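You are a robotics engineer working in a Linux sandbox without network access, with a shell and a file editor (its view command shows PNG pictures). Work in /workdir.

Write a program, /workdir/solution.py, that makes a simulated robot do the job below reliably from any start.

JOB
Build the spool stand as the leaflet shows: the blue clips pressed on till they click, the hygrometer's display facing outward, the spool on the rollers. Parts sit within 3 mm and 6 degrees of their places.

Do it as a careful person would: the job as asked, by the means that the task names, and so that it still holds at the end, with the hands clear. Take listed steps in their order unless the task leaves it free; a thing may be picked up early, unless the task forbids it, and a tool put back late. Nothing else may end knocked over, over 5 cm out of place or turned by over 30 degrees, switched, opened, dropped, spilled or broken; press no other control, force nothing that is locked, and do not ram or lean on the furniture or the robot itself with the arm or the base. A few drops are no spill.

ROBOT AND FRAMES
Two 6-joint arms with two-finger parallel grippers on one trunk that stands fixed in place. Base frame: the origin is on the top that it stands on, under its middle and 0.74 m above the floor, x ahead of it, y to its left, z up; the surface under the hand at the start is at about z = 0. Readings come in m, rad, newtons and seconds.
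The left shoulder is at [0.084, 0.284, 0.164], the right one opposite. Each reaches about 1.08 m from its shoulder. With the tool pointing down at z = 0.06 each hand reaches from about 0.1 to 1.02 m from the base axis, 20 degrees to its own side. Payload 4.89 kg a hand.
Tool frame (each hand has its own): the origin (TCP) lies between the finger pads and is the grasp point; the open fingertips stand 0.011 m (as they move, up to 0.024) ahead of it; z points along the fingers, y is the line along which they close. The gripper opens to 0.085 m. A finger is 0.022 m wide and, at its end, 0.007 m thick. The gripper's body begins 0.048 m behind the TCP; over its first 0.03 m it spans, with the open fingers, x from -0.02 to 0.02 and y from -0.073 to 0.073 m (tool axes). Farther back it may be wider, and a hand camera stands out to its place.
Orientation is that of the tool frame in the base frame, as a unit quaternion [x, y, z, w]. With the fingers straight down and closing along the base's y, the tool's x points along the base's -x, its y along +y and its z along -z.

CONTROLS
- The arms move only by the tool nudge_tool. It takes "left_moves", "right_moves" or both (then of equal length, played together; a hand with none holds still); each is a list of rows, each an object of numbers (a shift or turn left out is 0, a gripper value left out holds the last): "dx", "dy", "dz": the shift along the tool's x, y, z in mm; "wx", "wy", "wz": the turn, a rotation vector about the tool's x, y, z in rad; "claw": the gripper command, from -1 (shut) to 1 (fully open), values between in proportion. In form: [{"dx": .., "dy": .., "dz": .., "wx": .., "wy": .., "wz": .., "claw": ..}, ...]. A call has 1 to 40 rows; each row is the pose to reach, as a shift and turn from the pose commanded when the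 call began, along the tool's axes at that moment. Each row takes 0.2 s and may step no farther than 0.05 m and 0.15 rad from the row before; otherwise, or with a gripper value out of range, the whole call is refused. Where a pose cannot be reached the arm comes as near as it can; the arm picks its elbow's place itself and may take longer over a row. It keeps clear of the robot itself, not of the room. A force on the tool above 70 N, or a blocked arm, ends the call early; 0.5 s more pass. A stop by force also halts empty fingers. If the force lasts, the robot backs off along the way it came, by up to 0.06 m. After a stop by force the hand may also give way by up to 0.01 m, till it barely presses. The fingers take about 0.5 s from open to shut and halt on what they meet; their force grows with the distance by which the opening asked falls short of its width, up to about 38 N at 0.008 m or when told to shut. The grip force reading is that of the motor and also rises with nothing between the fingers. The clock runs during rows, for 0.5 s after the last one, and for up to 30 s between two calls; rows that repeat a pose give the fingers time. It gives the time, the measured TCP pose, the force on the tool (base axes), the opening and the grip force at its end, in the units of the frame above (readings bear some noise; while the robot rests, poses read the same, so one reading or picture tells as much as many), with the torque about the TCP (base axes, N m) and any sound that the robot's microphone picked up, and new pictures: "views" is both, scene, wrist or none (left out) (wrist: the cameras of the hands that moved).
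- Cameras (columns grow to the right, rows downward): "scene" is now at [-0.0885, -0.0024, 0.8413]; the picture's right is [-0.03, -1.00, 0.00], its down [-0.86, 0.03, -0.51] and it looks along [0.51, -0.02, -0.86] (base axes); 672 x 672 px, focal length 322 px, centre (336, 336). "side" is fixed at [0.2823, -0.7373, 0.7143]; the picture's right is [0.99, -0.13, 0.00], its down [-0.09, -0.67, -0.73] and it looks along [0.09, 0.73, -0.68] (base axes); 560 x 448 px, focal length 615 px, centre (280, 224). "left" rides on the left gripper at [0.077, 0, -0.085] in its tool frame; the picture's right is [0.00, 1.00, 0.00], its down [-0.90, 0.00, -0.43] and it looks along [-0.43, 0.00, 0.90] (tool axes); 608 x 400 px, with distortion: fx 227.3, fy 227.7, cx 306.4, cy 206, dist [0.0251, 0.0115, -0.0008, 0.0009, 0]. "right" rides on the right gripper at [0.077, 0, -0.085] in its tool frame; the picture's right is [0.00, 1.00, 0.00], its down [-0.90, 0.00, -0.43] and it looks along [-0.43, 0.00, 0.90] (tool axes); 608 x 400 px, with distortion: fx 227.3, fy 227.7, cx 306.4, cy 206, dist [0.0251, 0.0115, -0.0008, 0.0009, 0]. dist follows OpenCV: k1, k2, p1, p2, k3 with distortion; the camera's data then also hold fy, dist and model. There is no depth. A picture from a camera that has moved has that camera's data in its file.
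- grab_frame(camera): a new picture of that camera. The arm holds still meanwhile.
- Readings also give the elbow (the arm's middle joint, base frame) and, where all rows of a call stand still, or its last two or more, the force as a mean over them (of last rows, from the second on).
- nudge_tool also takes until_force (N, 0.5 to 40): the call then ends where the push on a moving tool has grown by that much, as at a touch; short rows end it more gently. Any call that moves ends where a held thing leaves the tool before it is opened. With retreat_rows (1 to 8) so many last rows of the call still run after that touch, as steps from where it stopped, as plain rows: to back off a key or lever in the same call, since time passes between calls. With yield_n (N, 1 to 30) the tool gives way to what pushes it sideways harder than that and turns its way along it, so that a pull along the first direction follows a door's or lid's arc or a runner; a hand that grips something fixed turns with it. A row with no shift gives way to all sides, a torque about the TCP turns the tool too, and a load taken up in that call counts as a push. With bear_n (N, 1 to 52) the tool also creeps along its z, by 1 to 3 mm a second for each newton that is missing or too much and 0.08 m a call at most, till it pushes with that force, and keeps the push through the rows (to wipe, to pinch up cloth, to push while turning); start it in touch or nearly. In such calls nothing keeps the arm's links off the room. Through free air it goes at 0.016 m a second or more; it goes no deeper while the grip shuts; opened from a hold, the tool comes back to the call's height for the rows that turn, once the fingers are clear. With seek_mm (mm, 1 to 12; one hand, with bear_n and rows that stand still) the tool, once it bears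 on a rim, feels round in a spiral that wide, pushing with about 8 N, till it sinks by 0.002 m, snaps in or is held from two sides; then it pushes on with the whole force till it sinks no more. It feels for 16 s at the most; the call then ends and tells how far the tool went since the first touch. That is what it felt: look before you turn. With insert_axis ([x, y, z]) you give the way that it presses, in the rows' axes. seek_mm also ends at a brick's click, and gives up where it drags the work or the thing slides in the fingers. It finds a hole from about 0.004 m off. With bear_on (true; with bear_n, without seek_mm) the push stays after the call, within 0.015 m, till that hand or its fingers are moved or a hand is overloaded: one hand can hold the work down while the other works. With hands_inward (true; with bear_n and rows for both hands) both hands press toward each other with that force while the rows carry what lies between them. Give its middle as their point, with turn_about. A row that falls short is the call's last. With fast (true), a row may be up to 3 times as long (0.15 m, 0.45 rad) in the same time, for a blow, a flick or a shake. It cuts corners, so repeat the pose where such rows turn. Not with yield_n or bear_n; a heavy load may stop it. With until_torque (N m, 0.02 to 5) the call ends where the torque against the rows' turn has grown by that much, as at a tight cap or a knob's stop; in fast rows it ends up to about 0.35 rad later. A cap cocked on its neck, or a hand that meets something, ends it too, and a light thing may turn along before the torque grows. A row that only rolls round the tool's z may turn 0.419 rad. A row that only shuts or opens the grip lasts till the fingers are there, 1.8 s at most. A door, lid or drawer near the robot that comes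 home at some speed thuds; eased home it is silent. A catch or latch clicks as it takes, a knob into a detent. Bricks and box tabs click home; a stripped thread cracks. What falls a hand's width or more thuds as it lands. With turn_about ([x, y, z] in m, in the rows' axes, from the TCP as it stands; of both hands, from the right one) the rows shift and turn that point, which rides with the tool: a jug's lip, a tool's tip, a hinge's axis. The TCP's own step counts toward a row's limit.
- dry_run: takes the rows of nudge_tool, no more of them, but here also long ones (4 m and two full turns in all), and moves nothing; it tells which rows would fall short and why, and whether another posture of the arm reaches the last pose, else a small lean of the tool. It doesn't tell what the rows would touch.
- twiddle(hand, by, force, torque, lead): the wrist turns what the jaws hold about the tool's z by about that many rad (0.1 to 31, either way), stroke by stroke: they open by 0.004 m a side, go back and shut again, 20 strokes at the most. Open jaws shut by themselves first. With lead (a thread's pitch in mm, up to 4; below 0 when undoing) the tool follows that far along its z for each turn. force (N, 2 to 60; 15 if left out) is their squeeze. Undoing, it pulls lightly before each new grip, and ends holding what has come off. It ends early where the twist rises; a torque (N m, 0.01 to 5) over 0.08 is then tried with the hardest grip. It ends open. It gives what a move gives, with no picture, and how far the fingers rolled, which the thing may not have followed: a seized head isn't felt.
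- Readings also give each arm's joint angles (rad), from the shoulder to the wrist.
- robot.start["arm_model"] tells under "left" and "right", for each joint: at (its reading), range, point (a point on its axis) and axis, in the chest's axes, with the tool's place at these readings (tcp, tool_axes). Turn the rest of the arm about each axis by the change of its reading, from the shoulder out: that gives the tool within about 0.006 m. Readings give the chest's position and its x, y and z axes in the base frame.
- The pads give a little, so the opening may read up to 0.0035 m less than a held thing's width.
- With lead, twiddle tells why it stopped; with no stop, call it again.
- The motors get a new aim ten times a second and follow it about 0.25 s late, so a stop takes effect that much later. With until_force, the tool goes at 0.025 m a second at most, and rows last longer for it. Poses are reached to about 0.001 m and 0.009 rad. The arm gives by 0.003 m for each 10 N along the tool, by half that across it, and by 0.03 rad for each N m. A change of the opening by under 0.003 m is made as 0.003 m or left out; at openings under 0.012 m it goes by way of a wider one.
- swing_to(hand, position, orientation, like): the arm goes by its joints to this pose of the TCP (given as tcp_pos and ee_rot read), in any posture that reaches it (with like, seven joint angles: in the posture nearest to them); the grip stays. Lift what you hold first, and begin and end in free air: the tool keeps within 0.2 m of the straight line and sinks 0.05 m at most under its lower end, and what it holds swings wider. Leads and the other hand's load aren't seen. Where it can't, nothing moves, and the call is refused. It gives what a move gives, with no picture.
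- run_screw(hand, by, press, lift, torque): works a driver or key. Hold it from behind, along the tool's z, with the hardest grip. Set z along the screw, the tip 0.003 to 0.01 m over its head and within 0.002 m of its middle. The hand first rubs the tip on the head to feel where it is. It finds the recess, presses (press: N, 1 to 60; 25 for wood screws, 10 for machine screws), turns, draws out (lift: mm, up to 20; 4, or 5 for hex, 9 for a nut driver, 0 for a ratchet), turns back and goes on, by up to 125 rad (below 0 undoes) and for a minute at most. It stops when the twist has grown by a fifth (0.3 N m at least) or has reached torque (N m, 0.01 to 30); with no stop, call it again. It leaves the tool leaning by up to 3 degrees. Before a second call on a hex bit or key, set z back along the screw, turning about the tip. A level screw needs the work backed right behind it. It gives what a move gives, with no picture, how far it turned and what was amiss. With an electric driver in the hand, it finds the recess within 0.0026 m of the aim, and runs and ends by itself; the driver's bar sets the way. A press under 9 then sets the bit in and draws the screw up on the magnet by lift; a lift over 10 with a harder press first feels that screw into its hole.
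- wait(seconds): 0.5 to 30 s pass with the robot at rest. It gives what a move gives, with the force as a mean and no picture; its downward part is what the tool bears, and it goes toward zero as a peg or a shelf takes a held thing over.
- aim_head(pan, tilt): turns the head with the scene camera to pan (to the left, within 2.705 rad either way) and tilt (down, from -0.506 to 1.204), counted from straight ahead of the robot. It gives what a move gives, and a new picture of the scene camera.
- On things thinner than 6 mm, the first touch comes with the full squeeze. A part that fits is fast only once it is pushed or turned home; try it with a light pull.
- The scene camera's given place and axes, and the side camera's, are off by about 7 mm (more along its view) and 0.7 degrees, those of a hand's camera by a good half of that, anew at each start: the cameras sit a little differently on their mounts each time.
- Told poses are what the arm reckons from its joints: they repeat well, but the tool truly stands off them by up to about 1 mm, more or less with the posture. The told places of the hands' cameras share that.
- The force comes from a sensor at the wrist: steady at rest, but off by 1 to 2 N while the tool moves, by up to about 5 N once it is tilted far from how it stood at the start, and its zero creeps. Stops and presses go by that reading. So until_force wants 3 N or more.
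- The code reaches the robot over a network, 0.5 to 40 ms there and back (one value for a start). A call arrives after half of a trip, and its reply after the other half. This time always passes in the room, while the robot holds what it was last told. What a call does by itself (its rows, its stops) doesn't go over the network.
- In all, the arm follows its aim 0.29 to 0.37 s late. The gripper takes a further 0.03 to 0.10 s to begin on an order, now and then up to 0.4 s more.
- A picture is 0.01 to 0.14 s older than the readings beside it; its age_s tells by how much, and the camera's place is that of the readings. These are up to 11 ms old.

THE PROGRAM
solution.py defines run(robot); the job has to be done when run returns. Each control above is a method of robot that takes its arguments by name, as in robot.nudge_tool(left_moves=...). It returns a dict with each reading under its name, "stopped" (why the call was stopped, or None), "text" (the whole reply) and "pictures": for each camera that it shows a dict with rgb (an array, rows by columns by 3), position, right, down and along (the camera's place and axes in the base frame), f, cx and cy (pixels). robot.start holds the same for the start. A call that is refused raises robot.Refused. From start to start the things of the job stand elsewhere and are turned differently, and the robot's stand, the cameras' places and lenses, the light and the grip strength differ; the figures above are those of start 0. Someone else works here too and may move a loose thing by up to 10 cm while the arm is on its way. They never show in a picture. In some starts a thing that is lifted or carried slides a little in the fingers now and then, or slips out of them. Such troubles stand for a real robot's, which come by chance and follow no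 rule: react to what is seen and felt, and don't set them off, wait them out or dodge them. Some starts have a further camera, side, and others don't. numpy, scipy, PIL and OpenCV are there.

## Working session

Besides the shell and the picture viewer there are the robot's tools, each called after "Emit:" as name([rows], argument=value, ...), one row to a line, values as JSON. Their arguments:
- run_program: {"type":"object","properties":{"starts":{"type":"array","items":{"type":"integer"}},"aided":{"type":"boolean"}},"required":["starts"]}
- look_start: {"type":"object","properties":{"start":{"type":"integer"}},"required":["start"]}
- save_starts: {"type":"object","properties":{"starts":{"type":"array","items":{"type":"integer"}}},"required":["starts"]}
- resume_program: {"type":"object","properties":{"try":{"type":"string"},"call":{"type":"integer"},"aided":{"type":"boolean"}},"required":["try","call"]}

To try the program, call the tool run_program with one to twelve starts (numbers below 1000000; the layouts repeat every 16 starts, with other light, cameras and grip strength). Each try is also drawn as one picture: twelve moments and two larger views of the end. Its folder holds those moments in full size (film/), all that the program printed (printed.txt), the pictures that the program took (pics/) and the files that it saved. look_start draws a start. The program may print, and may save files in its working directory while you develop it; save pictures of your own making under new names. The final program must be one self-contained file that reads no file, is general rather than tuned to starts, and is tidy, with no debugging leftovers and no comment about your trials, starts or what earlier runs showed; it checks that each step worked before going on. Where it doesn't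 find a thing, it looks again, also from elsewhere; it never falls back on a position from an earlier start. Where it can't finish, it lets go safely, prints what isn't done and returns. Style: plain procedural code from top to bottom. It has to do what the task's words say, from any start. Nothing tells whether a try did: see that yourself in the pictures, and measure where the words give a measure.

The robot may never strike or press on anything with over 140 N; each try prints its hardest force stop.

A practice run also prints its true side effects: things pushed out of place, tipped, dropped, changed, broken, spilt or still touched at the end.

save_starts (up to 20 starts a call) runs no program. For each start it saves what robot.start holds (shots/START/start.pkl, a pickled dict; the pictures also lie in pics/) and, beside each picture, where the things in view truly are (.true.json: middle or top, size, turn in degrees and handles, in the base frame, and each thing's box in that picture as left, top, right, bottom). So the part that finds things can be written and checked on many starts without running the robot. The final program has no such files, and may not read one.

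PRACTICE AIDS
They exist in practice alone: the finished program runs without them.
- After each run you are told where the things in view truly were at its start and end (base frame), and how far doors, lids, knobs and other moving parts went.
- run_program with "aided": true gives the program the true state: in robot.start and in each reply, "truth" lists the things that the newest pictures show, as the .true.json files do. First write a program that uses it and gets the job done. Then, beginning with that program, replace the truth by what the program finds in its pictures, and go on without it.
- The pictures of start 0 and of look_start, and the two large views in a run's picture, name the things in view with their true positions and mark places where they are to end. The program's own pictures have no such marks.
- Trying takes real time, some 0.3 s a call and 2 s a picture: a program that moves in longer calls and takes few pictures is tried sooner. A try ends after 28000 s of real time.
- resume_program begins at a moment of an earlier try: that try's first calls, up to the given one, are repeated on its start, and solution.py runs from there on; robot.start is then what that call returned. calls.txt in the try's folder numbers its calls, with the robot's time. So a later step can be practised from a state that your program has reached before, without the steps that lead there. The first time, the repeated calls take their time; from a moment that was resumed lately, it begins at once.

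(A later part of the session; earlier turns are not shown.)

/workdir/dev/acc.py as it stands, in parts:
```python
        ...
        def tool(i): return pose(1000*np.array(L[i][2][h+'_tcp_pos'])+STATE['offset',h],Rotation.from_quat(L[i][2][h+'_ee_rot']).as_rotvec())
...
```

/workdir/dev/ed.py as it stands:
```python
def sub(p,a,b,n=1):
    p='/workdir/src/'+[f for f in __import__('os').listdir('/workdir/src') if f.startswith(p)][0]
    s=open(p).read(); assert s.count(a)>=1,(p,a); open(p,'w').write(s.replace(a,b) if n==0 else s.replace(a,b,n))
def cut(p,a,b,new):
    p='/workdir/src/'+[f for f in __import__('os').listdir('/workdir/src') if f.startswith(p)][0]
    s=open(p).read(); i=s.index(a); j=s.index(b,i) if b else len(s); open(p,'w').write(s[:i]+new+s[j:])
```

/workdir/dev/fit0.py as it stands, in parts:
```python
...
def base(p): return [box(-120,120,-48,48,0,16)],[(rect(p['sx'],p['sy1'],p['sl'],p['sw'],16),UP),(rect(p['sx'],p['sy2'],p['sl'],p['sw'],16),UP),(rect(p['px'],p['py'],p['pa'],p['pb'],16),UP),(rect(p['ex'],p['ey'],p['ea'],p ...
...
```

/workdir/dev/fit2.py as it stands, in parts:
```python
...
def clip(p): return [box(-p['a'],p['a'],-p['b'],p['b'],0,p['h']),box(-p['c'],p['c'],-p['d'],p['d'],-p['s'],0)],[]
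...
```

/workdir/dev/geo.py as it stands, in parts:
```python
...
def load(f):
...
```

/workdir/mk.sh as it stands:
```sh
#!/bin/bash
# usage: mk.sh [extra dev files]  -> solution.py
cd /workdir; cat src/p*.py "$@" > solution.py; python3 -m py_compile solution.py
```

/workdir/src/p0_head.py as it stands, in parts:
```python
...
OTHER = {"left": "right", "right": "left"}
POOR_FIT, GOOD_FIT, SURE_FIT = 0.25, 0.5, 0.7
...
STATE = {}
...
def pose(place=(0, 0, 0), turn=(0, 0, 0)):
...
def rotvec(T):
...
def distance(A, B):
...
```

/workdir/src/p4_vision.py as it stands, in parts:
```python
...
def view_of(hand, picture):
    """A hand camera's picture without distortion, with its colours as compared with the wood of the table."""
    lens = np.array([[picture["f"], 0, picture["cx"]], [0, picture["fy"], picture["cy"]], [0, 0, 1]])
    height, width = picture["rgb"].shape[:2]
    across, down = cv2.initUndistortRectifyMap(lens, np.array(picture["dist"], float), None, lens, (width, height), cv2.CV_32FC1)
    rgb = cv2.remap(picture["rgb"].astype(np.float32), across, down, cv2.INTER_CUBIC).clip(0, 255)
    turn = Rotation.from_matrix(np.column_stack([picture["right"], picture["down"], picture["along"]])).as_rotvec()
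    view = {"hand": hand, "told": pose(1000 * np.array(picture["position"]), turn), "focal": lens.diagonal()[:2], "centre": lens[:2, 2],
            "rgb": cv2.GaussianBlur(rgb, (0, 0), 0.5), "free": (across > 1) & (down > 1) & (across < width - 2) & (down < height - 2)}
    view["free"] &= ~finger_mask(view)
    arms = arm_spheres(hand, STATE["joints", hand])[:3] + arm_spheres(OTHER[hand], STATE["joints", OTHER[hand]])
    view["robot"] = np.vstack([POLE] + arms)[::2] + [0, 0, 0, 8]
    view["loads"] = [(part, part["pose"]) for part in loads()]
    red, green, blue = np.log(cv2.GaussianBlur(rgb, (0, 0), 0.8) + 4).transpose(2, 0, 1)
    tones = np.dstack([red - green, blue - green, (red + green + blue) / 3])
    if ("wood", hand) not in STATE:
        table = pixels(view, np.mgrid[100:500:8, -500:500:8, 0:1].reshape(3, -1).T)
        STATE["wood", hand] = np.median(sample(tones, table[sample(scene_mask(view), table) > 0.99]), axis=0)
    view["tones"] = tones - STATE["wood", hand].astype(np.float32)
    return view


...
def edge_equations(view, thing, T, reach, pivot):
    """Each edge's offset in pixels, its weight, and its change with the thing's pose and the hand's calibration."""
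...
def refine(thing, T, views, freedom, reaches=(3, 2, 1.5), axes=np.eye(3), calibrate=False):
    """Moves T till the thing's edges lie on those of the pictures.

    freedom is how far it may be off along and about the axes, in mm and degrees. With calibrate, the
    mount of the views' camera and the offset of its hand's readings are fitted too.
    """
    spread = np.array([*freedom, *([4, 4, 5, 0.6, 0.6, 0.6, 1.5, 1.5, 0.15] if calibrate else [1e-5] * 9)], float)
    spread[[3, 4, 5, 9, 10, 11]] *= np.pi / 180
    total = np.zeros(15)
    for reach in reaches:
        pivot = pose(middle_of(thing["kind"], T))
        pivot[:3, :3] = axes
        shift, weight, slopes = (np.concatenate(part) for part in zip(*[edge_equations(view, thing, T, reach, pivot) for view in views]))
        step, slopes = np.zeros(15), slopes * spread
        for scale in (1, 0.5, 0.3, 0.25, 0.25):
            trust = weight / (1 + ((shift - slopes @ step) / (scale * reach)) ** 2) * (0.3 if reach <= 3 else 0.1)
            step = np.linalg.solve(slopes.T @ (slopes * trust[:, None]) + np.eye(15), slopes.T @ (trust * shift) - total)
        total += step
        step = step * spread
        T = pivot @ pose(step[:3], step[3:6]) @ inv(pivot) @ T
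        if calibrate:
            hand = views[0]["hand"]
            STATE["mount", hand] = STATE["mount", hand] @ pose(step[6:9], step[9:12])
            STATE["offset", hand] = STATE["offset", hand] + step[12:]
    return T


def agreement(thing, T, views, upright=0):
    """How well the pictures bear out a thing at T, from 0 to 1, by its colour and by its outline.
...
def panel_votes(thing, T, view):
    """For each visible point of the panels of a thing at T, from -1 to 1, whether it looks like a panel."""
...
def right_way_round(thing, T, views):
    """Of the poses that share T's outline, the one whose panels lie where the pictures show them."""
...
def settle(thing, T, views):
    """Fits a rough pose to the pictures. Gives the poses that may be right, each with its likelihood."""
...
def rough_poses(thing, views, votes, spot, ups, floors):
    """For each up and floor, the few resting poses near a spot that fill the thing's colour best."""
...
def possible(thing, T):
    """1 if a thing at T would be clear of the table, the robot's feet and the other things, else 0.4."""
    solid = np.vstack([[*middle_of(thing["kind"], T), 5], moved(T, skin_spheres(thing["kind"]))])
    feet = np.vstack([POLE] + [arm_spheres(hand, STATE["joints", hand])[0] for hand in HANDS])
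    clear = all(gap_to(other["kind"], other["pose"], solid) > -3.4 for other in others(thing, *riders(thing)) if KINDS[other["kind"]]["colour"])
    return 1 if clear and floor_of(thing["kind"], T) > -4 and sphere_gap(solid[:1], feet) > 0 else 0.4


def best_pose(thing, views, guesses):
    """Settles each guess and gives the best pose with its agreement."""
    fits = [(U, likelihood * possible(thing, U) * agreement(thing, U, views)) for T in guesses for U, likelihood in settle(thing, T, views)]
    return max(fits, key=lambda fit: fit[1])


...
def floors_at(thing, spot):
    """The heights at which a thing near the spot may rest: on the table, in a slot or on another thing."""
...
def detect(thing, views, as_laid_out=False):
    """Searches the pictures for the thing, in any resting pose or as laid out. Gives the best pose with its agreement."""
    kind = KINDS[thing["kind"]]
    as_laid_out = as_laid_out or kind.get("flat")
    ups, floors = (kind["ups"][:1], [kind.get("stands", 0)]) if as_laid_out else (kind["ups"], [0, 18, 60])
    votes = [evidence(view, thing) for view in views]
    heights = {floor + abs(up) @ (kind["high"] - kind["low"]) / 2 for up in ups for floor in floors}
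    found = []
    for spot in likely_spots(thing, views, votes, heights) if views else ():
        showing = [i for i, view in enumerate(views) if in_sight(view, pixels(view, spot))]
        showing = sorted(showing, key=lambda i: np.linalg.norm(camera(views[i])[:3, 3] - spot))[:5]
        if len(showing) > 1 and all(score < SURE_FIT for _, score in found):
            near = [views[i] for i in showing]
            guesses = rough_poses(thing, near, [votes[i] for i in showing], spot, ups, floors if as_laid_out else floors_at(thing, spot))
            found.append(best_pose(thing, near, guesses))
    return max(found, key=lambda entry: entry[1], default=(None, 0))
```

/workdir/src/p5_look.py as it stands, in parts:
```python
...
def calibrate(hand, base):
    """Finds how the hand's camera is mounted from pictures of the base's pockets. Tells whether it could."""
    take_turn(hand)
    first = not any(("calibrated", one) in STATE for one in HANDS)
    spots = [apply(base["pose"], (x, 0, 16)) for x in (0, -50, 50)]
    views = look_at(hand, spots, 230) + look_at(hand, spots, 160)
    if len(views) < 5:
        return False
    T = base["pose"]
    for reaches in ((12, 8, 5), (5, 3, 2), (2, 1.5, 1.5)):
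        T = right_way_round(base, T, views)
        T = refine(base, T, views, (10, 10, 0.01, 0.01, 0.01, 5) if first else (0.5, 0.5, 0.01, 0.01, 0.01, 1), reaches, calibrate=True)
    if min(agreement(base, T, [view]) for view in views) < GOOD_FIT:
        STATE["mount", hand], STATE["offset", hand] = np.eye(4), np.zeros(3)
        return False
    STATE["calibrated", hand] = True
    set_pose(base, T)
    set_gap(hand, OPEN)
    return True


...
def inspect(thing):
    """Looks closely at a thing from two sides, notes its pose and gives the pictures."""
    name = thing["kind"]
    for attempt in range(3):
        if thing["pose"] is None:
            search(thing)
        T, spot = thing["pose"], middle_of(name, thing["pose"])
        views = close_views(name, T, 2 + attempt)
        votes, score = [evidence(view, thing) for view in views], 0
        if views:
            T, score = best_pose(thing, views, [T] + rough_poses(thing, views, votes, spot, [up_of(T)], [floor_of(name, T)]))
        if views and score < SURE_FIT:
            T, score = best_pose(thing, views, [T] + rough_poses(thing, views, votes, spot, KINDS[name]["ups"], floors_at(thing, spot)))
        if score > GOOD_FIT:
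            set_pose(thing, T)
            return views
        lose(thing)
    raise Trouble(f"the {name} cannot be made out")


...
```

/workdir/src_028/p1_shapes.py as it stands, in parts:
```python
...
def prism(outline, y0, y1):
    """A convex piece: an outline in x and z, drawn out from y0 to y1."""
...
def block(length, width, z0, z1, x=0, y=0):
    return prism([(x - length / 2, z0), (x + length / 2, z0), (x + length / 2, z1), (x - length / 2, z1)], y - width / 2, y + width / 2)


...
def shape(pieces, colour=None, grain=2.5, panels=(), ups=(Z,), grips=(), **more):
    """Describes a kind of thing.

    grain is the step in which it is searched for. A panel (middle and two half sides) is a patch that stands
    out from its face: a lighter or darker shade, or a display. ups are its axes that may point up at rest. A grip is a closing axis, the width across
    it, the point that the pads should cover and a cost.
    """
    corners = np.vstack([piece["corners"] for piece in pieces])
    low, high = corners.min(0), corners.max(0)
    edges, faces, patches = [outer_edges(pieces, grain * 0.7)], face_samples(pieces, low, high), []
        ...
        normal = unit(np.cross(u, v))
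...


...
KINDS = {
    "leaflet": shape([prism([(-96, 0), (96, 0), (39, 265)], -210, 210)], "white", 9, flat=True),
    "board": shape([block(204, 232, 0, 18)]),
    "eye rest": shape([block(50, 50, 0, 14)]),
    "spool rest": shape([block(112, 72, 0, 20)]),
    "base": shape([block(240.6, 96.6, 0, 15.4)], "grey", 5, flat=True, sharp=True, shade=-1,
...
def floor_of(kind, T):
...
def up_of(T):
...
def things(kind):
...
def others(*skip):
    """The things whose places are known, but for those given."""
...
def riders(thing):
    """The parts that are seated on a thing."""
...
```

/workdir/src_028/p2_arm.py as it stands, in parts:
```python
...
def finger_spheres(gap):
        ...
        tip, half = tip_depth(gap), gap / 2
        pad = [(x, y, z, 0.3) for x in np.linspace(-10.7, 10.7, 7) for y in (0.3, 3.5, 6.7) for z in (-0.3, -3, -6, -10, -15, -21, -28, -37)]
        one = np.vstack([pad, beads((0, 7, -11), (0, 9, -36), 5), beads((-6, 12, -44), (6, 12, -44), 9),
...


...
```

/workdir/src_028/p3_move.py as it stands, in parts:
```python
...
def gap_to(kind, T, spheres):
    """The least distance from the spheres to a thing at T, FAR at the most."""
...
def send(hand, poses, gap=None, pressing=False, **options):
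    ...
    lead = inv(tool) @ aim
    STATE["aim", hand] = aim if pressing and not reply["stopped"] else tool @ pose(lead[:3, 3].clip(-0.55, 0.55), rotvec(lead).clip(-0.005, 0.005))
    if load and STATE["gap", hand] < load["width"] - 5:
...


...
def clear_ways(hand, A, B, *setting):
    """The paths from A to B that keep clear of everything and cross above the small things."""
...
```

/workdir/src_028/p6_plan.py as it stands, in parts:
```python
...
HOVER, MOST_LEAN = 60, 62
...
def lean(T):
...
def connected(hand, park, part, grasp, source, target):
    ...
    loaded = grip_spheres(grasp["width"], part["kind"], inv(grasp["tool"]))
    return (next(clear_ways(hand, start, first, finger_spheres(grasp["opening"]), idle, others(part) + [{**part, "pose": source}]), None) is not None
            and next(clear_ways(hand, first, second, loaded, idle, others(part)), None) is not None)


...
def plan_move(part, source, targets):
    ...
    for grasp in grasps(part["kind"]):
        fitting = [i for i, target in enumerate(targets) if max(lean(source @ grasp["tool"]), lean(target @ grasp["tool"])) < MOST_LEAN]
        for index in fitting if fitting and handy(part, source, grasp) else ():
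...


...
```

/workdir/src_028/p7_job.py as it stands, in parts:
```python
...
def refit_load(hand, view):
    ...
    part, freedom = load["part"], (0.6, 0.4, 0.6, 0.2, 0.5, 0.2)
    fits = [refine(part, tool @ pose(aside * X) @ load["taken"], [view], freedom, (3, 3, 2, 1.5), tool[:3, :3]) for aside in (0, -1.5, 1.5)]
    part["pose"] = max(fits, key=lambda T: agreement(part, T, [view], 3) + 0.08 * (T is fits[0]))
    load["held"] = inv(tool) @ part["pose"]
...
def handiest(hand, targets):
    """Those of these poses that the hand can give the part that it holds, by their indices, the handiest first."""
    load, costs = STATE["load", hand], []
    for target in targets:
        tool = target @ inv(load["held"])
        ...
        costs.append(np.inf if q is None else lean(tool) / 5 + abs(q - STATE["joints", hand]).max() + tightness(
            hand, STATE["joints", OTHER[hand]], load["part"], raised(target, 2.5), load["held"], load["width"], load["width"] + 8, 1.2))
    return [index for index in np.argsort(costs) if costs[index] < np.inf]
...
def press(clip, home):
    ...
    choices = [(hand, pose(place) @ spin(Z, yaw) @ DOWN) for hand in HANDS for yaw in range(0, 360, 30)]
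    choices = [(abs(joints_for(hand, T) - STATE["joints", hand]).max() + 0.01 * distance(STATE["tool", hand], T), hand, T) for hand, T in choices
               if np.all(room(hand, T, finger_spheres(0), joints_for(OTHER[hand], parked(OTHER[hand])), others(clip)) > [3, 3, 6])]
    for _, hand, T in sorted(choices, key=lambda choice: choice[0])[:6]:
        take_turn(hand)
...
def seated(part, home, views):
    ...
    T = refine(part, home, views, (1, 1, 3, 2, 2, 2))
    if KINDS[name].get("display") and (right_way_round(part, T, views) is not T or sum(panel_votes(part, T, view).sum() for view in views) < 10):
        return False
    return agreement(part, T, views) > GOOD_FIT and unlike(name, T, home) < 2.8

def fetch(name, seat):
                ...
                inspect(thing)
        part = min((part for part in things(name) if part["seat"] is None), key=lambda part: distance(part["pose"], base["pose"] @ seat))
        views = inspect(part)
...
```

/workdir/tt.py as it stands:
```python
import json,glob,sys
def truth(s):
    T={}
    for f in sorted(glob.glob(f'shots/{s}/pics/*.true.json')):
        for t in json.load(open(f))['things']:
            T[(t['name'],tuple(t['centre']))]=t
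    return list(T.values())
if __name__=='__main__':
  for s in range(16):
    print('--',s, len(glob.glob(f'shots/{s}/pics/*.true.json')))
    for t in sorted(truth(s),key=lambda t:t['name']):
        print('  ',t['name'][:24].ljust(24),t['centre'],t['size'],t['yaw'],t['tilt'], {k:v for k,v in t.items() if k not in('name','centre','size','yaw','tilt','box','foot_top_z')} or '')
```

```bash
cd /workdir && cat > /tmp/e.py <<'EOF'
exec(open('/workdir/dev/ed.py').read())
sub('p1','''    return prism([(x - length / 2, z0), (x + length / 2, z0), (x + length / 2, z1), (x - length / 2, z1)], y - width / 2, y + width / 2)''',
'''    x0, x1 = x - length / 2, x + length / 2
    return prism([(x0, z0), (x1, z0), (x1, z1), (x0, z1)], y - width / 2, y + width / 2)''')
sub('p1','''    out from its face: a lighter or darker shade, or a display. ups are its axes that may point up at rest. A grip is a closing axis, the width across
    it, the point that the pads should cover and a cost.''','''    out from its face: a lighter or darker shade, or a display. ups are its axes that may point up at rest.
    A grip is a closing axis, the width across it, the point that the pads should cover and a cost.''')
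sub('p2','''        pad = [(x, y, z, 0.3) for x in np.linspace(-10.7, 10.7, 7) for y in (0.3, 3.5, 6.7) for z in (-0.3, -3, -6, -10, -15, -21, -28, -37)]''',
'''        pad = list(itertools.product(np.linspace(-10.7, 10.7, 7), (0.3, 3.5, 6.7), (-0.3, -3, -6, -10, -15, -21, -28, -37), [0.3]))''')
sub('p3','''    STATE["aim", hand] = aim if pressing and not reply["stopped"] else tool @ pose(lead[:3, 3].clip(-0.55, 0.55), rotvec(lead).clip(-0.005, 0.005))''',
'''    near_tool = tool @ pose(lead[:3, 3].clip(-0.55, 0.55), rotvec(lead).clip(-0.005, 0.005))
    STATE["aim", hand] = aim if pressing and not reply["stopped"] else near_tool''')
sub('p4','''    view = {"hand": hand, "told": pose(1000 * np.array(picture["position"]), turn), "focal": lens.diagonal()[:2], "centre": lens[:2, 2],
            "rgb": cv2.GaussianBlur(rgb, (0, 0), 0.5), "free"''','''    view = {"hand": hand, "told": pose(1000 * np.array(picture["position"]), turn),
            "focal": lens.diagonal()[:2], "centre": lens[:2, 2], "rgb": cv2.GaussianBlur(rgb, (0, 0), 0.5),
            "free"''')
sub('p4','''        shift, weight, slopes = (np.concatenate(part) for part in zip(*[edge_equations(view, thing, T, reach, pivot) for view in views]))''',
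'''        shift, weight, slopes = map(np.concatenate, zip(*[edge_equations(view, thing, T, reach, pivot) for view in views]))''')
sub('p4','''    clear = all(gap_to(other["kind"], other["pose"], solid) > -3.4 for other in others(thing, *riders(thing)) if KINDS[other["kind"]]["colour"])''',
'''    clear = all(gap_to(other["kind"], other["pose"], solid) > -3.4
                for other in others(thing, *riders(thing)) if KINDS[other["kind"]]["colour"])''')
sub('p4','''agreement(thing, U, views)) for T in guesses for U, likelihood in settle(thing, T, views)]''','''agreement(thing, U, views))
            for T in guesses for U, likelihood in settle(thing, T, views)]''')
sub('p4','''            near = [views[i] for i in showing]
            guesses = rough_poses(thing, near, [votes[i] for i in showing], spot, ups, floors if as_laid_out else floors_at(thing, spot))''',
'''            near, near_votes = [views[i] for i in showing], [votes[i] for i in showing]
            guesses = rough_poses(thing, near, near_votes, spot, ups, floors if as_laid_out else floors_at(thing, spot))''')
sub('p5','''    T = base["pose"]
    for reaches in ((12, 8, 5), (5, 3, 2), (2, 1.5, 1.5)):
        T = right_way_round(base, T, views)
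        T = refine(base, T, views, (10, 10, 0.01, 0.01, 0.01, 5) if first else (0.5, 0.5, 0.01, 0.01, 0.01, 1), reaches, calibrate=True)''',
'''    T, freedom = base["pose"], (10, 10, 0.01, 0.01, 0.01, 5) if first else (0.5, 0.5, 0.01, 0.01, 0.01, 1)
    for reaches in ((12, 8, 5), (5, 3, 2), (2, 1.5, 1.5)):
        T = refine(base, right_way_round(base, T, views), views, freedom, reaches, calibrate=True)''')
sub('p5','''        if views:
            T, score = best_pose(thing, views, [T] + rough_poses(thing, views, votes, spot, [up_of(T)], [floor_of(name, T)]))
        if views and score < SURE_FIT:
            T, score = best_pose(thing, views, [T] + rough_poses(thing, views, votes, spot, KINDS[name]["ups"], floors_at(thing, spot)))
''','''        for ups, floors in (([up_of(T)], [floor_of(name, T)]), (KINDS[name]["ups"], floors_at(thing, spot))):
            if views and score < SURE_FIT:
                T, score = best_pose(thing, views, [T] + rough_poses(thing, views, votes, spot, ups, floors))
''')
sub('p6','''    return (next(clear_ways(hand, start, first, finger_spheres(grasp["opening"]), idle, others(part) + [{**part, "pose": source}]), None) is not None
''','''    obstacles = others(part) + [{**part, "pose": source}]
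    return (next(clear_ways(hand, start, first, finger_spheres(grasp["opening"]), idle, obstacles), None) is not None
''')
sub('p6','''        fitting = [i for i, target in enumerate(targets) if max(lean(source @ grasp["tool"]), lean(target @ grasp["tool"])) < MOST_LEAN]''',
'''        fitting = [i for i, target in enumerate(targets) if max(lean(T @ grasp["tool"]) for T in (source, target)) < MOST_LEAN]''')
sub('p7','''(3, 3, 2, 1.5), tool[:3, :3]) for aside in (0, -1.5, 1.5)]''','''(3, 3, 2, 1.5), tool[:3, :3])
            for aside in (0, -1.5, 1.5)]''')
sub('p7','''    load, costs = STATE["load", hand], []
    for target in targets:''','''    load, idle, costs = STATE["load", hand], STATE["joints", OTHER[hand]], []
    for target in targets:''')
sub('p7','''            hand, STATE["joints", OTHER[hand]], load["part"], raised''','''            hand, idle, load["part"], raised''')
sub('p7','''distance(STATE["tool", hand], T), hand, T) for hand, T in choices
''','''distance(STATE["tool", hand], T), hand, T)
               for hand, T in choices
''')
sub('p7','''    if KINDS[name].get("display") and (right_way_round(part, T, views) is not T or sum(panel_votes(part, T, view).sum() for view in views) < 10):
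        return False
''','''    if KINDS[name].get("display"):
        if right_way_round(part, T, views) is not T or sum(panel_votes(part, T, view).sum() for view in views) < 10:
            return False
''')
sub('p7','''        part = min((part for part in things(name) if part["seat"] is None), key=lambda part: distance(part["pose"], base["pose"] @ seat))''',
'''        loose = [part for part in things(name) if part["seat"] is None]
        part = min(loose, key=lambda part: distance(part["pose"], base["pose"] @ seat))''')
EOF
python3 /tmp/e.py && ./mk.sh && python3 dev/lint.py && rm -rf src_030 && cp -r src src_030 && ./mk.sh dev/wrap.py
```

```text
unused def run
undefined set()
dups []
1669 lines; longest 135 over140 0
[]
```

Emit:
run_program(starts=[9], aided=true)

```text
start 9: the program ran to its end; ended at 898 s after 487 calls; force stops 0; side effects: none; picture: runs/030_start9/film.png
truly, at the start (base frame, m): stand base middle [0.38, -0.045, 0.008], turned 146.0 degrees; orange side frame middle [0.417, 0.205, 0.033], turned -90.0 degrees; white roller middle [0.347, 0.244, 0.026], turned -90.0 degrees; orange side frame middle [0.463, 0.205, 0.033], turned -90.0 degrees; white roller middle [0.347, 0.164, 0.026], turned -90.0 degrees; green desiccant pod middle [0.178, -0.18, 0.022], turned -53.0 degrees; black hygrometer middle [0.348, -0.294, 0.019], turned -32.0 degrees; yellow filament eye middle [0.23, -0.381, 0.04], turned -54.0 degrees; small sample spool middle [0.451, -0.315, 0.084], turned -106.0 degrees; blue axle clip middle [0.594, 0.094, 0.006], turned 128.0 degrees; blue axle clip middle [0.13, 0.198, 0.006], turned 74.0 degrees; blue axle clip middle [0.098, 0.026, 0.006], turned 65.0 degrees; blue axle clip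 middle [0.179, -0.03, 0.006], turned 58.0 degrees; leaflet middle [0.642, -0.18, 0.133], turned -87.0 degrees; spool rest middle [0.452, -0.314, 0.01], turned -106.0 degrees; parts board middle [0.365, 0.205, 0.009], turned -90.0 degrees
truly, at the end (base frame, m): stand base middle [0.381, -0.045, 0.008], turned 146.0 degrees; orange side frame middle [0.362, -0.073, 0.033], turned -34.0 degrees; white roller middle [0.414, -0.068, 0.048], turned -34.0 degrees; orange side frame middle [0.4, -0.017, 0.033], turned -34.0 degrees; white roller middle [0.348, -0.022, 0.048], turned -34.0 degrees; green desiccant pod middle [0.46, -0.098, 0.028], turned -34.0 degrees; black hygrometer middle [0.322, 0.031, 0.025], turned 146.0 degrees; yellow filament eye middle [0.288, -0.011, 0.04], turned -35.0 degrees; small sample spool middle [0.381, -0.045, 0.116], turned -34.0 degrees; blue axle clip middle [0.433, -0.039, 0.063], turned -34.0 degrees; blue axle clip middle [0.367, 0.006, 0.063], turned -34.0 degrees; blue axle clip middle [0.395, -0.096, 0.063], turned -33.0 degrees; blue axle clip middle [0.329, -0.051, 0.063], turned -34.0 degrees
The spool stand is built.
```

```bash
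cd /workdir && grep "best clip\|TROUBLE" runs/030_start9/dev.txt | head -12 | cut -c1-120; ./mk.sh && python3 dev/lint.py && tail -5 solution.py && md5sum solution.py
```

```text
85    best clip 5 [592.6  90.7   5.7 127.5   0.   90. ] 0.71
85    best clip 4 [96.9 26.7  5.7 63.9 -0.  90. ] 0.6
85    best clip 4 [177.3 -29.7   5.7  58.3  -0.   90. ] 0.61
85    best clip 5 [128.3 198.    5.7  72.1  -0.   90. ] 0.47
85    best clip 4 [96.9 26.7  5.7 63.9 -0.  90. ] 0.6
85    best clip 5 [128.3 198.    5.7  72.1  -0.   90. ] 0.47
85    best clip 5 [128.3 198.    5.7  72.1  -0.   90. ] 0.47
85    best clip 5 [128.3 198.    5.7  72.1  -0.   90. ] 0.47
95    best clip 3 [126.9 197.5   5.8  73.7   0.   90. ] 0.77
188    best clip 2 [176.5 -29.5   5.8  57.5   0.   90. ] 0.9
218    best clip 2 [592.   90.8   5.8 127.8  -0.   90. ] 0.85
238    best clip 2 [95.2 25.9  5.8 64.6 -0.  90. ] 0.86
unused def run
undefined set()
dups []
1669 lines; longest 135 over140 0
[]
            let_go(hand)
            take_turn(OTHER[hand])
        except Trouble as problem:
            print("Cannot clear the hands:", problem)
    print("Not done: " + ", ".join(name for name, _, _ in open_steps()) if open_steps() else "The spool stand is built.")
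345e4ffe7e60db827b9849785b2ba122  solution.py
```

Emit:
run_program(starts=[34,35,36,37,38,39,40,41])

```text
start 34: the program ran to its end; ended at 891 s after 487 calls; force stops 0; side effects: none; picture: runs/031_start34/film.png
truly, at the start (base frame, m): stand base middle [0.253, -0.057, 0.008], turned 164.0 degrees; orange side frame middle [0.421, 0.152, 0.033], turned -91.0 degrees; white roller middle [0.352, 0.192, 0.026], turned -91.0 degrees; orange side frame middle [0.467, 0.151, 0.033], turned -91.0 degrees; white roller middle [0.35, 0.112, 0.026], turned -91.0 degrees; green desiccant pod middle [0.317, -0.217, 0.022], turned -108.0 degrees; black hygrometer middle [0.153, -0.18, 0.019], turned 58.0 degrees; yellow filament eye middle [0.244, -0.388, 0.04], turned -108.0 degrees; small sample spool middle [0.422, -0.35, 0.084], turned -98.0 degrees; blue axle clip middle [0.093, 0.054, 0.006], turned 114.0 degrees; blue axle clip middle [0.424, 0.288, 0.006], turned -142.0 degrees; blue axle clip middle [0.195, 0.261, 0.006], turned -54.0 degrees; blue axle clip middle [0.19, 0.081, 0.006], turned 33.0 degrees; leaflet middle [0.617, 0.005, 0.133], turned -88.0 degrees; spool rest middle [0.422, -0.348, 0.01], turned -98.0 degrees; parts board middle [0.369, 0.153, 0.009], turned -91.0 degrees
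truly, at the end (base frame, m): stand base middle [0.252, -0.056, 0.008], turned 164.0 degrees; orange side frame middle [0.243, -0.089, 0.033], turned 164.0 degrees; white roller middle [0.291, -0.067, 0.048], turned 164.0 degrees; orange side frame middle [0.261, -0.024, 0.033], turned 164.0 degrees; white roller middle [0.214, -0.045, 0.048], turned 165.0 degrees; green desiccant pod middle [0.344, -0.083, 0.028], turned -16.0 degrees; black hygrometer middle [0.172, -0.003, 0.025], turned 164.0 degrees; yellow filament eye middle [0.153, -0.054, 0.04], turned -16.0 degrees; small sample spool middle [0.252, -0.056, 0.116], turned -16.0 degrees; blue axle clip middle [0.281, -0.1, 0.063], turned -16.0 degrees; blue axle clip middle [0.3, -0.034, 0.063], turned -16.0 degrees; blue axle clip middle [0.223, -0.013, 0.063], turned -16.0 degrees; blue axle clip middle [0.204, -0.078, 0.063], turned -16.0 degrees
Trying again: the roller is not where it was
The spool stand is built.

start 35: the program ran to its end; ended at 1021 s after 559 calls; force stops 0; side effects: none; picture: runs/031_start35/film.png
truly, at the start (base frame, m): stand base middle [0.341, 0.009, 0.008], turned -85.0 degrees; orange side frame middle [0.417, 0.255, 0.033], turned -90.0 degrees; white roller middle [0.347, 0.294, 0.026], turned -90.0 degrees; orange side frame middle [0.463, 0.255, 0.033], turned -90.0 degrees; white roller middle [0.347, 0.214, 0.026], turned -90.0 degrees; green desiccant pod middle [0.229, -0.101, 0.022], turned 121.0 degrees; black hygrometer middle [0.274, -0.334, 0.019], turned 146.0 degrees; yellow filament eye middle [0.333, -0.248, 0.04], turned -108.0 degrees; small sample spool middle [0.45, -0.285, 0.084], turned -124.0 degrees; blue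 axle clip middle [0.18, 0.131, 0.006], turned -33.0 degrees; blue axle clip middle [0.561, 0.255, 0.006], turned -74.0 degrees; blue axle clip middle [0.248, 0.06, 0.006], turned -82.0 degrees; blue axle clip middle [0.471, 0.05, 0.006], turned 7.0 degrees; leaflet middle [0.637, -0.035, 0.133], turned -92.0 degrees; spool rest middle [0.451, -0.284, 0.01], turned -124.0 degrees; guide rest middle [0.333, -0.248, 0.007], turned -108.0 degrees
truly, at the end (base frame, m): stand base middle [0.341, 0.011, 0.008], turned -85.0 degrees; orange side frame middle [0.375, 0.014, 0.033], turned -85.0 degrees; white roller middle [0.338, 0.051, 0.048], turned -85.0 degrees; orange side frame middle [0.307, 0.008, 0.033], turned -86.0 degrees; white roller middle [0.344, -0.029, 0.048], turned -85.0 degrees; green desiccant pod middle [0.333, 0.107, 0.028], turned 95.0 degrees; black hygrometer middle [0.318, -0.082, 0.025], turned -85.0 degrees; yellow filament eye middle [0.373, -0.083, 0.04], turned -85.0 degrees; small sample spool middle [0.342, 0.011, 0.116], turned -85.0 degrees; blue axle clip middle [0.31, -0.032, 0.063], turned -84.0 degrees; blue axle clip middle [0.304, 0.048, 0.063], turned -84.0 degrees; blue axle clip middle [0.372, 0.054, 0.063], turned -84.0 degrees; blue axle clip middle [0.378, -0.026, 0.063], turned -85.0 degrees
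Trying again: the clip has slid in the fingers
Trying again: the pod is not where it was
The spool stand is built.

start 36: the program ran to its end; ended at 1110 s after 611 calls; force stops 0; side effects: none; picture: runs/031_start36/film.png
truly, at the start (base frame, m): stand base middle [0.359, -0.039, 0.008], turned 179.0 degrees; orange side frame middle [0.391, 0.193, 0.033], turned -88.0 degrees; white roller middle [0.32, 0.229, 0.026], turned -88.0 degrees; orange side frame middle [0.437, 0.195, 0.033], turned -88.0 degrees; white roller middle [0.323, 0.149, 0.026], turned -88.0 degrees; green desiccant pod middle [0.255, -0.261, 0.022], turned 64.0 degrees; black hygrometer middle [0.264, -0.14, 0.019], turned -178.0 degrees; yellow filament eye middle [0.274, -0.445, 0.04], turned -94.0 degrees; small sample spool middle [0.427, -0.359, 0.084], turned -70.0 degrees; blue axle clip middle [0.232, 0.044, 0.006], turned 58.0 degrees; blue axle clip middle [0.111, 0.095, 0.006], turned 73.0 degrees; blue axle clip middle [0.109, 0.035, 0.006], turned 59.0 degrees; blue axle clip middle [0.427, 0.349, 0.006], turned -134.0 degrees; leaflet middle [0.627, -0.109, 0.133], turned -98.0 degrees; parts board middle [0.34, 0.19, 0.009], turned -88.0 degrees; spool rest middle [0.427, -0.358, 0.01], turned -70.0 degrees
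truly, at the end (base frame, m): stand base middle [0.304, -0.053, 0.008], turned 178.0 degrees; orange side frame middle [0.302, -0.087, 0.033], turned 178.0 degrees; white roller middle [0.344, -0.054, 0.048], turned 178.0 degrees; orange side frame middle [0.305, -0.019, 0.033], turned 178.0 degrees; white roller middle [0.263, -0.051, 0.048], turned 178.0 degrees; green desiccant pod middle [0.399, -0.055, 0.028], turned -2.0 degrees; black hygrometer middle [0.214, -0.02, 0.025], turned 178.0 degrees; yellow filament eye middle [0.207, -0.074, 0.04], turned -1.0 degrees; small sample spool middle [0.304, -0.053, 0.116], turned -2.0 degrees; blue axle clip middle [0.265, -0.018, 0.063], turned -2.0 degrees; blue axle clip middle [0.342, -0.088, 0.063], turned -2.0 degrees; blue axle clip middle [0.262, -0.085, 0.063], turned -2.0 degrees; blue axle clip middle [0.345, -0.02, 0.063], turned 179.0 degrees
The spool stand is built.

start 37: the program ran to its end; ended at 899 s after 500 calls; force stops 0; side effects: none; picture: runs/031_start37/film.png
truly, at the start (base frame, m): stand base middle [0.401, -0.092, 0.008], turned -142.0 degrees; orange side frame middle [0.417, 0.205, 0.033], turned -90.0 degrees; white roller middle [0.347, 0.244, 0.026], turned -90.0 degrees; orange side frame middle [0.463, 0.205, 0.033], turned -90.0 degrees; white roller middle [0.347, 0.164, 0.026], turned -90.0 degrees; green desiccant pod middle [0.21, -0.132, 0.022], turned 119.0 degrees; black hygrometer middle [0.301, -0.401, 0.019], turned -80.0 degrees; yellow filament eye middle [0.179, -0.321, 0.04], turned -111.0 degrees; small sample spool middle [0.393, -0.325, 0.084], turned -69.0 degrees; blue axle clip middle [0.497, 0.185, 0.006], turned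 -27.0 degrees; blue axle clip middle [0.166, 0.13, 0.006], turned 54.0 degrees; blue axle clip middle [0.254, 0.35, 0.006], turned -90.0 degrees; blue axle clip middle [0.073, 0.245, 0.006], turned -150.0 degrees; leaflet middle [0.663, -0.084, 0.133], turned -90.0 degrees; spool rest middle [0.392, -0.323, 0.01], turned -69.0 degrees; parts board middle [0.365, 0.205, 0.009], turned -90.0 degrees
truly, at the end (base frame, m): stand base middle [0.401, -0.092, 0.008], turned -143.0 degrees; orange side frame middle [0.422, -0.119, 0.033], turned -143.0 degrees; white roller middle [0.434, -0.068, 0.048], turned -143.0 degrees; orange side frame middle [0.38, -0.065, 0.033], turned -143.0 degrees; white roller middle [0.37, -0.117, 0.048], turned -142.0 degrees; green desiccant pod middle [0.477, -0.033, 0.028], turned -143.0 degrees; black hygrometer middle [0.311, -0.123, 0.025], turned -142.0 degrees; yellow filament eye middle [0.34, -0.169, 0.04], turned -143.0 degrees; small sample spool middle [0.401, -0.091, 0.116], turned 37.0 degrees; blue axle clip middle [0.39, -0.143, 0.063], turned 37.0 degrees; blue axle clip middle [0.454, -0.094, 0.063], turned 38.0 degrees; blue axle clip middle [0.412, -0.04, 0.063], turned 38.0 degrees; blue axle clip middle [0.349, -0.089, 0.063], turned 38.0 degrees
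The spool stand is built.

start 38: the program ran to its end; ended at 965 s after 520 calls; force stops 0; side effects: none; picture: runs/031_start38/film.png
truly, at the start (base frame, m): stand base middle [0.389, -0.082, 0.008], turned -179.0 degrees; orange side frame middle [0.407, 0.12, 0.033], turned -90.0 degrees; white roller middle [0.337, 0.159, 0.026], turned -90.0 degrees; orange side frame middle [0.453, 0.12, 0.033], turned -90.0 degrees; white roller middle [0.337, 0.079, 0.026], turned -90.0 degrees; green desiccant pod middle [0.167, -0.306, 0.022], turned 91.0 degrees; black hygrometer middle [0.389, -0.205, 0.019], turned -172.0 degrees; yellow filament eye middle [0.277, -0.498, 0.04], turned -91.0 degrees; small sample spool middle [0.337, -0.354, 0.084], turned -80.0 degrees; blue axle clip middle [0.5, 0.031, 0.006], turned -129.0 degrees; blue axle clip middle [0.13, 0.187, 0.006], turned 43.0 degrees; blue axle clip middle [0.13, 0.283, 0.006], turned -25.0 degrees; blue axle clip middle [0.629, 0.118, 0.006], turned -171.0 degrees; leaflet middle [0.644, -0.131, 0.133], turned -85.0 degrees; parts board middle [0.355, 0.12, 0.009], turned -90.0 degrees; spool rest middle [0.337, -0.352, 0.01], turned -80.0 degrees
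truly, at the end (base frame, m): stand base middle [0.39, -0.082, 0.008], turned -179.0 degrees; orange side frame middle [0.391, -0.116, 0.033], turned -179.0 degrees; white roller middle [0.43, -0.081, 0.048], turned -179.0 degrees; orange side frame middle [0.389, -0.048, 0.033], turned -179.0 degrees; white roller middle [0.349, -0.083, 0.048], turned -179.0 degrees; green desiccant pod middle [0.485, -0.079, 0.028], turned 2.0 degrees; black hygrometer middle [0.298, -0.054, 0.025], turned -178.0 degrees; yellow filament eye middle [0.294, -0.109, 0.04], turned 1.0 degrees; small sample spool middle [0.39, -0.082, 0.116], turned 1.0 degrees; blue axle clip middle [0.429, -0.047, 0.063], turned -178.0 degrees; blue axle clip middle [0.431, -0.115, 0.063], turned 2.0 degrees; blue axle clip middle [0.349, -0.049, 0.063], turned 1.0 degrees; guide rest middle [0.277, -0.498, 0.007], turned -91.0 degrees
The spool stand is built.

start 39: the program ran to its end; ended at 945 s after 500 calls; force stops 0; side effects: none; picture: runs/031_start39/film.png
truly, at the start (base frame, m): stand base middle [0.337, -0.044, 0.008], turned -166.0 degrees; orange side frame middle [0.416, 0.226, 0.033], turned -95.0 degrees; white roller middle [0.35, 0.272, 0.026], turned -95.0 degrees; orange side frame middle [0.462, 0.222, 0.033], turned -95.0 degrees; white roller middle [0.342, 0.192, 0.026], turned -95.0 degrees; green desiccant pod middle [0.162, -0.248, 0.022], turned 128.0 degrees; black hygrometer middle [0.476, -0.3, 0.019], turned -124.0 degrees; yellow filament eye middle [0.239, -0.436, 0.04], turned -105.0 degrees; small sample spool middle [0.367, -0.287, 0.084], turned -116.0 degrees; blue axle clip middle [0.324, 0.085, 0.006], turned 141.0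 degrees; blue axle clip middle [0.164, 0.013, 0.006], turned 38.0 degrees; blue axle clip middle [0.181, -0.125, 0.006], turned 81.0 degrees; blue axle clip middle [0.475, -0.188, 0.006], turned -89.0 degrees; leaflet middle [0.646, -0.089, 0.133], turned -94.0 degrees; parts board middle [0.364, 0.231, 0.009], turned -95.0 degrees; spool rest middle [0.368, -0.285, 0.01], turned -116.0 degrees
truly, at the end (base frame, m): stand base middle [0.337, -0.044, 0.008], turned -166.0 degrees; orange side frame middle [0.345, -0.077, 0.033], turned -166.0 degrees; white roller middle [0.376, -0.035, 0.048], turned -166.0 degrees; orange side frame middle [0.329, -0.011, 0.033], turned -166.0 degrees; white roller middle [0.298, -0.054, 0.048], turned -166.0 degrees; green desiccant pod middle [0.43, -0.021, 0.028], turned -167.0 degrees; black hygrometer middle [0.242, -0.037, 0.025], turned -166.0 degrees; yellow filament eye middle [0.25, -0.091, 0.04], turned 14.0 degrees; small sample spool middle [0.337, -0.045, 0.116], turned -166.0 degrees; blue axle clip middle [0.384, -0.068, 0.063], turned 14.0 degrees; blue axle clip middle [0.29, -0.021, 0.063], turned 14.0 degrees; blue axle clip middle [0.306, -0.087, 0.063], turned 14.0 degrees; blue axle clip middle [0.368, -0.002, 0.063], turned 14.0 degrees
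The spool stand is built.

start 40: the program ran to its end; ended at 914 s after 491 calls; force stops 0; side effects: none; picture: runs/031_start40/film.png
truly, at the start (base frame, m): stand base middle [0.361, -0.083, 0.008], turned -147.0 degrees; orange side frame middle [0.388, 0.213, 0.033], turned -91.0 degrees; white roller middle [0.318, 0.253, 0.026], turned -91.0 degrees; orange side frame middle [0.434, 0.212, 0.033], turned -91.0 degrees; white roller middle [0.317, 0.173, 0.026], turned -91.0 degrees; green desiccant pod middle [0.262, -0.309, 0.022], turned -153.0 degrees; black hygrometer middle [0.424, -0.437, 0.019], turned 9.0 degrees; yellow filament eye middle [0.234, -0.46, 0.04], turned -69.0 degrees; small sample spool middle [0.446, -0.315, 0.084], turned -79.0 degrees; blue axle clip middle [0.513, 0.146, 0.006], turned 16.0 degrees; blue axle clip middle [0.139, 0.142, 0.006], turned 117.0 degrees; blue axle clip middle [0.282, 0.368, 0.006], turned -111.0 degrees; blue axle clip middle [0.148, -0.03, 0.006], turned -38.0 degrees; leaflet middle [0.639, -0.099, 0.133], turned -91.0 degrees; spool rest middle [0.445, -0.313, 0.01], turned -79.0 degrees; parts board middle [0.336, 0.214, 0.009], turned -91.0 degrees
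truly, at the end (base frame, m): stand base middle [0.361, -0.082, 0.008], turned -147.0 degrees; orange side frame middle [0.379, -0.111, 0.033], turned -147.0 degrees; white roller middle [0.394, -0.061, 0.048], turned -147.0 degrees; orange side frame middle [0.342, -0.053, 0.033], turned -147.0 degrees; white roller middle [0.327, -0.103, 0.048], turned -147.0 degrees; green desiccant pod middle [0.262, -0.309, 0.022], turned -153.0 degrees; black hygrometer middle [0.424, -0.437, 0.019], turned 9.0 degrees; yellow filament eye middle [0.234, -0.46, 0.04], turned -69.0 degrees; small sample spool middle [0.446, -0.315, 0.084], turned -79.0 degrees; blue axle clip middle [0.523, -0.274, 0.006], turned -116.0 degrees; blue axle clip middle [0.139, 0.142, 0.006], turned 117.0 degrees; blue axle clip middle [0.282, 0.368, 0.006], turned -111.0 degrees; blue axle clip middle [0.345, -0.132, 0.063], turned 32.0 degrees; guide rest middle [0.234, -0.46, 0.007], turned -69.0 degrees
Trying again: the clip left the fingers
Trying again: the clip cannot be grasped where it lies
Trying again: the clip cannot be grasped where it lies
Trying again: the clip cannot be grasped where it lies
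Trying again: the clip cannot be grasped where it lies
Trying again: the clip cannot be grasped where it lies
Trying again: the clip cannot be grasped where it lies
Trying again: the clip cannot be grasped where it lies
Trying again: the clip cannot be grasped where it lies
Trying again: the clip cannot be grasped where it lies
Trying again: the clip cannot be grasped where it lies
Trying again: the clip cannot be grasped where it lies
Trying again: the clip cannot be grasped where it lies
Trying again: the clip cannot be grasped where it lies
Trying again: the clip cannot be grasped where it lies
Trying again: the clip cannot be grasped where it lies
Trying again: the clip cannot be grasped where it lies
Trying again: the clip cannot be grasped where it lies
Trying again: the clip cannot be grasped where it lies
Trying again: the clip cannot be grasped where it lies
Trying again: the clip cannot be grasped where it lies
Trying again: the clip cannot be grasped where it lies
Trying again: the clip cannot be grasped where it lies
Trying again: the clip cannot be grasped where it lies
Trying again: the clip cannot be grasped where it lies
Trying again: the clip cannot be grasped where it lies
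Trying again: the clip cannot be grasped where it lies
Not done: clip, clip, clip, pod, hygrometer, eye, spool

start 41: the program ran to its end; ended at 774 s after 435 calls; force stops 0; side effects: none; picture: runs/031_start41/film.png
truly, at the start (base frame, m): stand base middle [0.38, -0.045, 0.008], turned 146.0 degrees; orange side frame middle [0.417, 0.205, 0.033], turned -90.0 degrees; white roller middle [0.347, 0.244, 0.026], turned -90.0 degrees; orange side frame middle [0.463, 0.205, 0.033], turned -90.0 degrees; white roller middle [0.347, 0.164, 0.026], turned -90.0 degrees; green desiccant pod middle [0.178, -0.18, 0.022], turned -53.0 degrees; black hygrometer middle [0.348, -0.294, 0.019], turned -32.0 degrees; yellow filament eye middle [0.23, -0.381, 0.04], turned -54.0 degrees; small sample spool middle [0.451, -0.315, 0.084], turned -106.0 degrees; blue axle clip middle [0.594, 0.094, 0.006], turned 128.0 degrees; blue axle clip middle [0.13, 0.198, 0.006], turned 74.0 degrees; blue axle clip middle [0.098, 0.026, 0.006], turned 65.0 degrees; blue axle clip middle [0.179, -0.03, 0.006], turned 58.0 degrees; leaflet middle [0.642, -0.18, 0.133], turned -87.0 degrees; spool rest middle [0.452, -0.314, 0.01], turned -106.0 degrees; parts board middle [0.365, 0.205, 0.009], turned -90.0 degrees
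truly, at the end (base frame, m): stand base middle [0.381, -0.045, 0.008], turned 146.0 degrees; orange side frame middle [0.362, -0.073, 0.033], turned -34.0 degrees; white roller middle [0.415, -0.066, 0.048], turned -34.0 degrees; orange side frame middle [0.4, -0.016, 0.033], turned -34.0 degrees; white roller middle [0.348, -0.021, 0.048], turned -34.0 degrees; green desiccant pod middle [0.46, -0.098, 0.028], turned -34.0 degrees; black hygrometer middle [0.322, 0.031, 0.025], turned 146.0 degrees; yellow filament eye middle [0.288, -0.011, 0.04], turned -35.0 degrees; small sample spool middle [0.381, -0.045, 0.116], turned -34.0 degrees; blue axle clip middle [0.433, -0.039, 0.063], turned -35.0 degrees; blue axle clip middle [0.367, 0.006, 0.063], turned -34.0 degrees; blue axle clip middle [0.395, -0.095, 0.063], turned -34.0 degrees; blue axle clip middle [0.329, -0.05, 0.063], turned -34.0 degrees
The spool stand is built.
```

```bash
cd /workdir; ls runs/031_start40 runs/031_start40/film; ls runs/031_start40/pics | tail -6; cat dev/pl.py
```

```text
runs/031_start40:
calls.txt
film
film.png
pics
printed.txt
solution.py

runs/031_start40/film:
00_0s.png
01_37s.png
02_61s.png
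03_103s.png
04_160s.png
05_205s.png
06_293s.png
07_368s.png
08_511s.png
09_716s.png
10_797s.png
11_914s.png
534_right.json
534_right.png
537_right.json
537_right.png
541_right.json
541_right.png
exec(open('/workdir/dev/rp.py').read())
import tt
def setup(s):
    reset(); st=pickle.load(open(f'shots/{s}/start.pkl','rb')); read_arms(st)
    for h in HANDS: STATE['tool',h]=STATE['aim',h]=parked(h); STATE['joints',h]=joints_for(h,parked(h))
    N={'clip':'clip','frame':'frame','roller':'roller','pod':'pod','hygrometer':'hygrom','eye':'filament eye','spool':'sample spool','base':'base','leaflet':'leaflet'}
    for t in tt.truth(s):
        for k,n in N.items():
            if n in t['name']:
                c=1000*np.array(t['centre']); yaw=t['yaw']+(90 if k in('leaflet','eye') else 0)
                T=resting(k,KINDS[k]['ups'][0],yaw,c,KINDS[k].get('stands',0))
                if k=='roller': T=resting(k,Z,yaw+90 if t['size'][0]>t['size'][1] else yaw,c,14)
                if not any(distance(T,o['pose'])<3 for o in things(k)): add_thing(k,T)
    add_rests()
if __name__=='__main__':
  for s in map(int,sys.argv[1:]):
    setup(s); base=things('base')[0]; out=[]; t0=time.time()
    for name,seat,entry in STEPS:
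        loose=[p for p in things(name) if p['seat'] is None]
        if not loose: out.append(name+':none'); continue
        part=min(loose,key=lambda p:distance(p['pose'],base['pose']@seat)); homes=[base['pose']@o for o in twins(name,seat)]
        p=plan_move(part,part['pose'],homes); tag=''
        if p is None: p,rest=plan_detour(part,homes); tag='DETOUR'
        out.append(f"{name[:3]}:{tag}"+(f"{p['hand'][0]}{p['park'] or ''}/{p['cost']:.0f}/{lean(part['pose']@p['grasp']['tool']):.0f}" if p else 'FAIL'))
        part['seat']=seat; set_pose(base,base['pose'])
    print(s,round(time.time()-t0),' '.join(out),flush=True)
```

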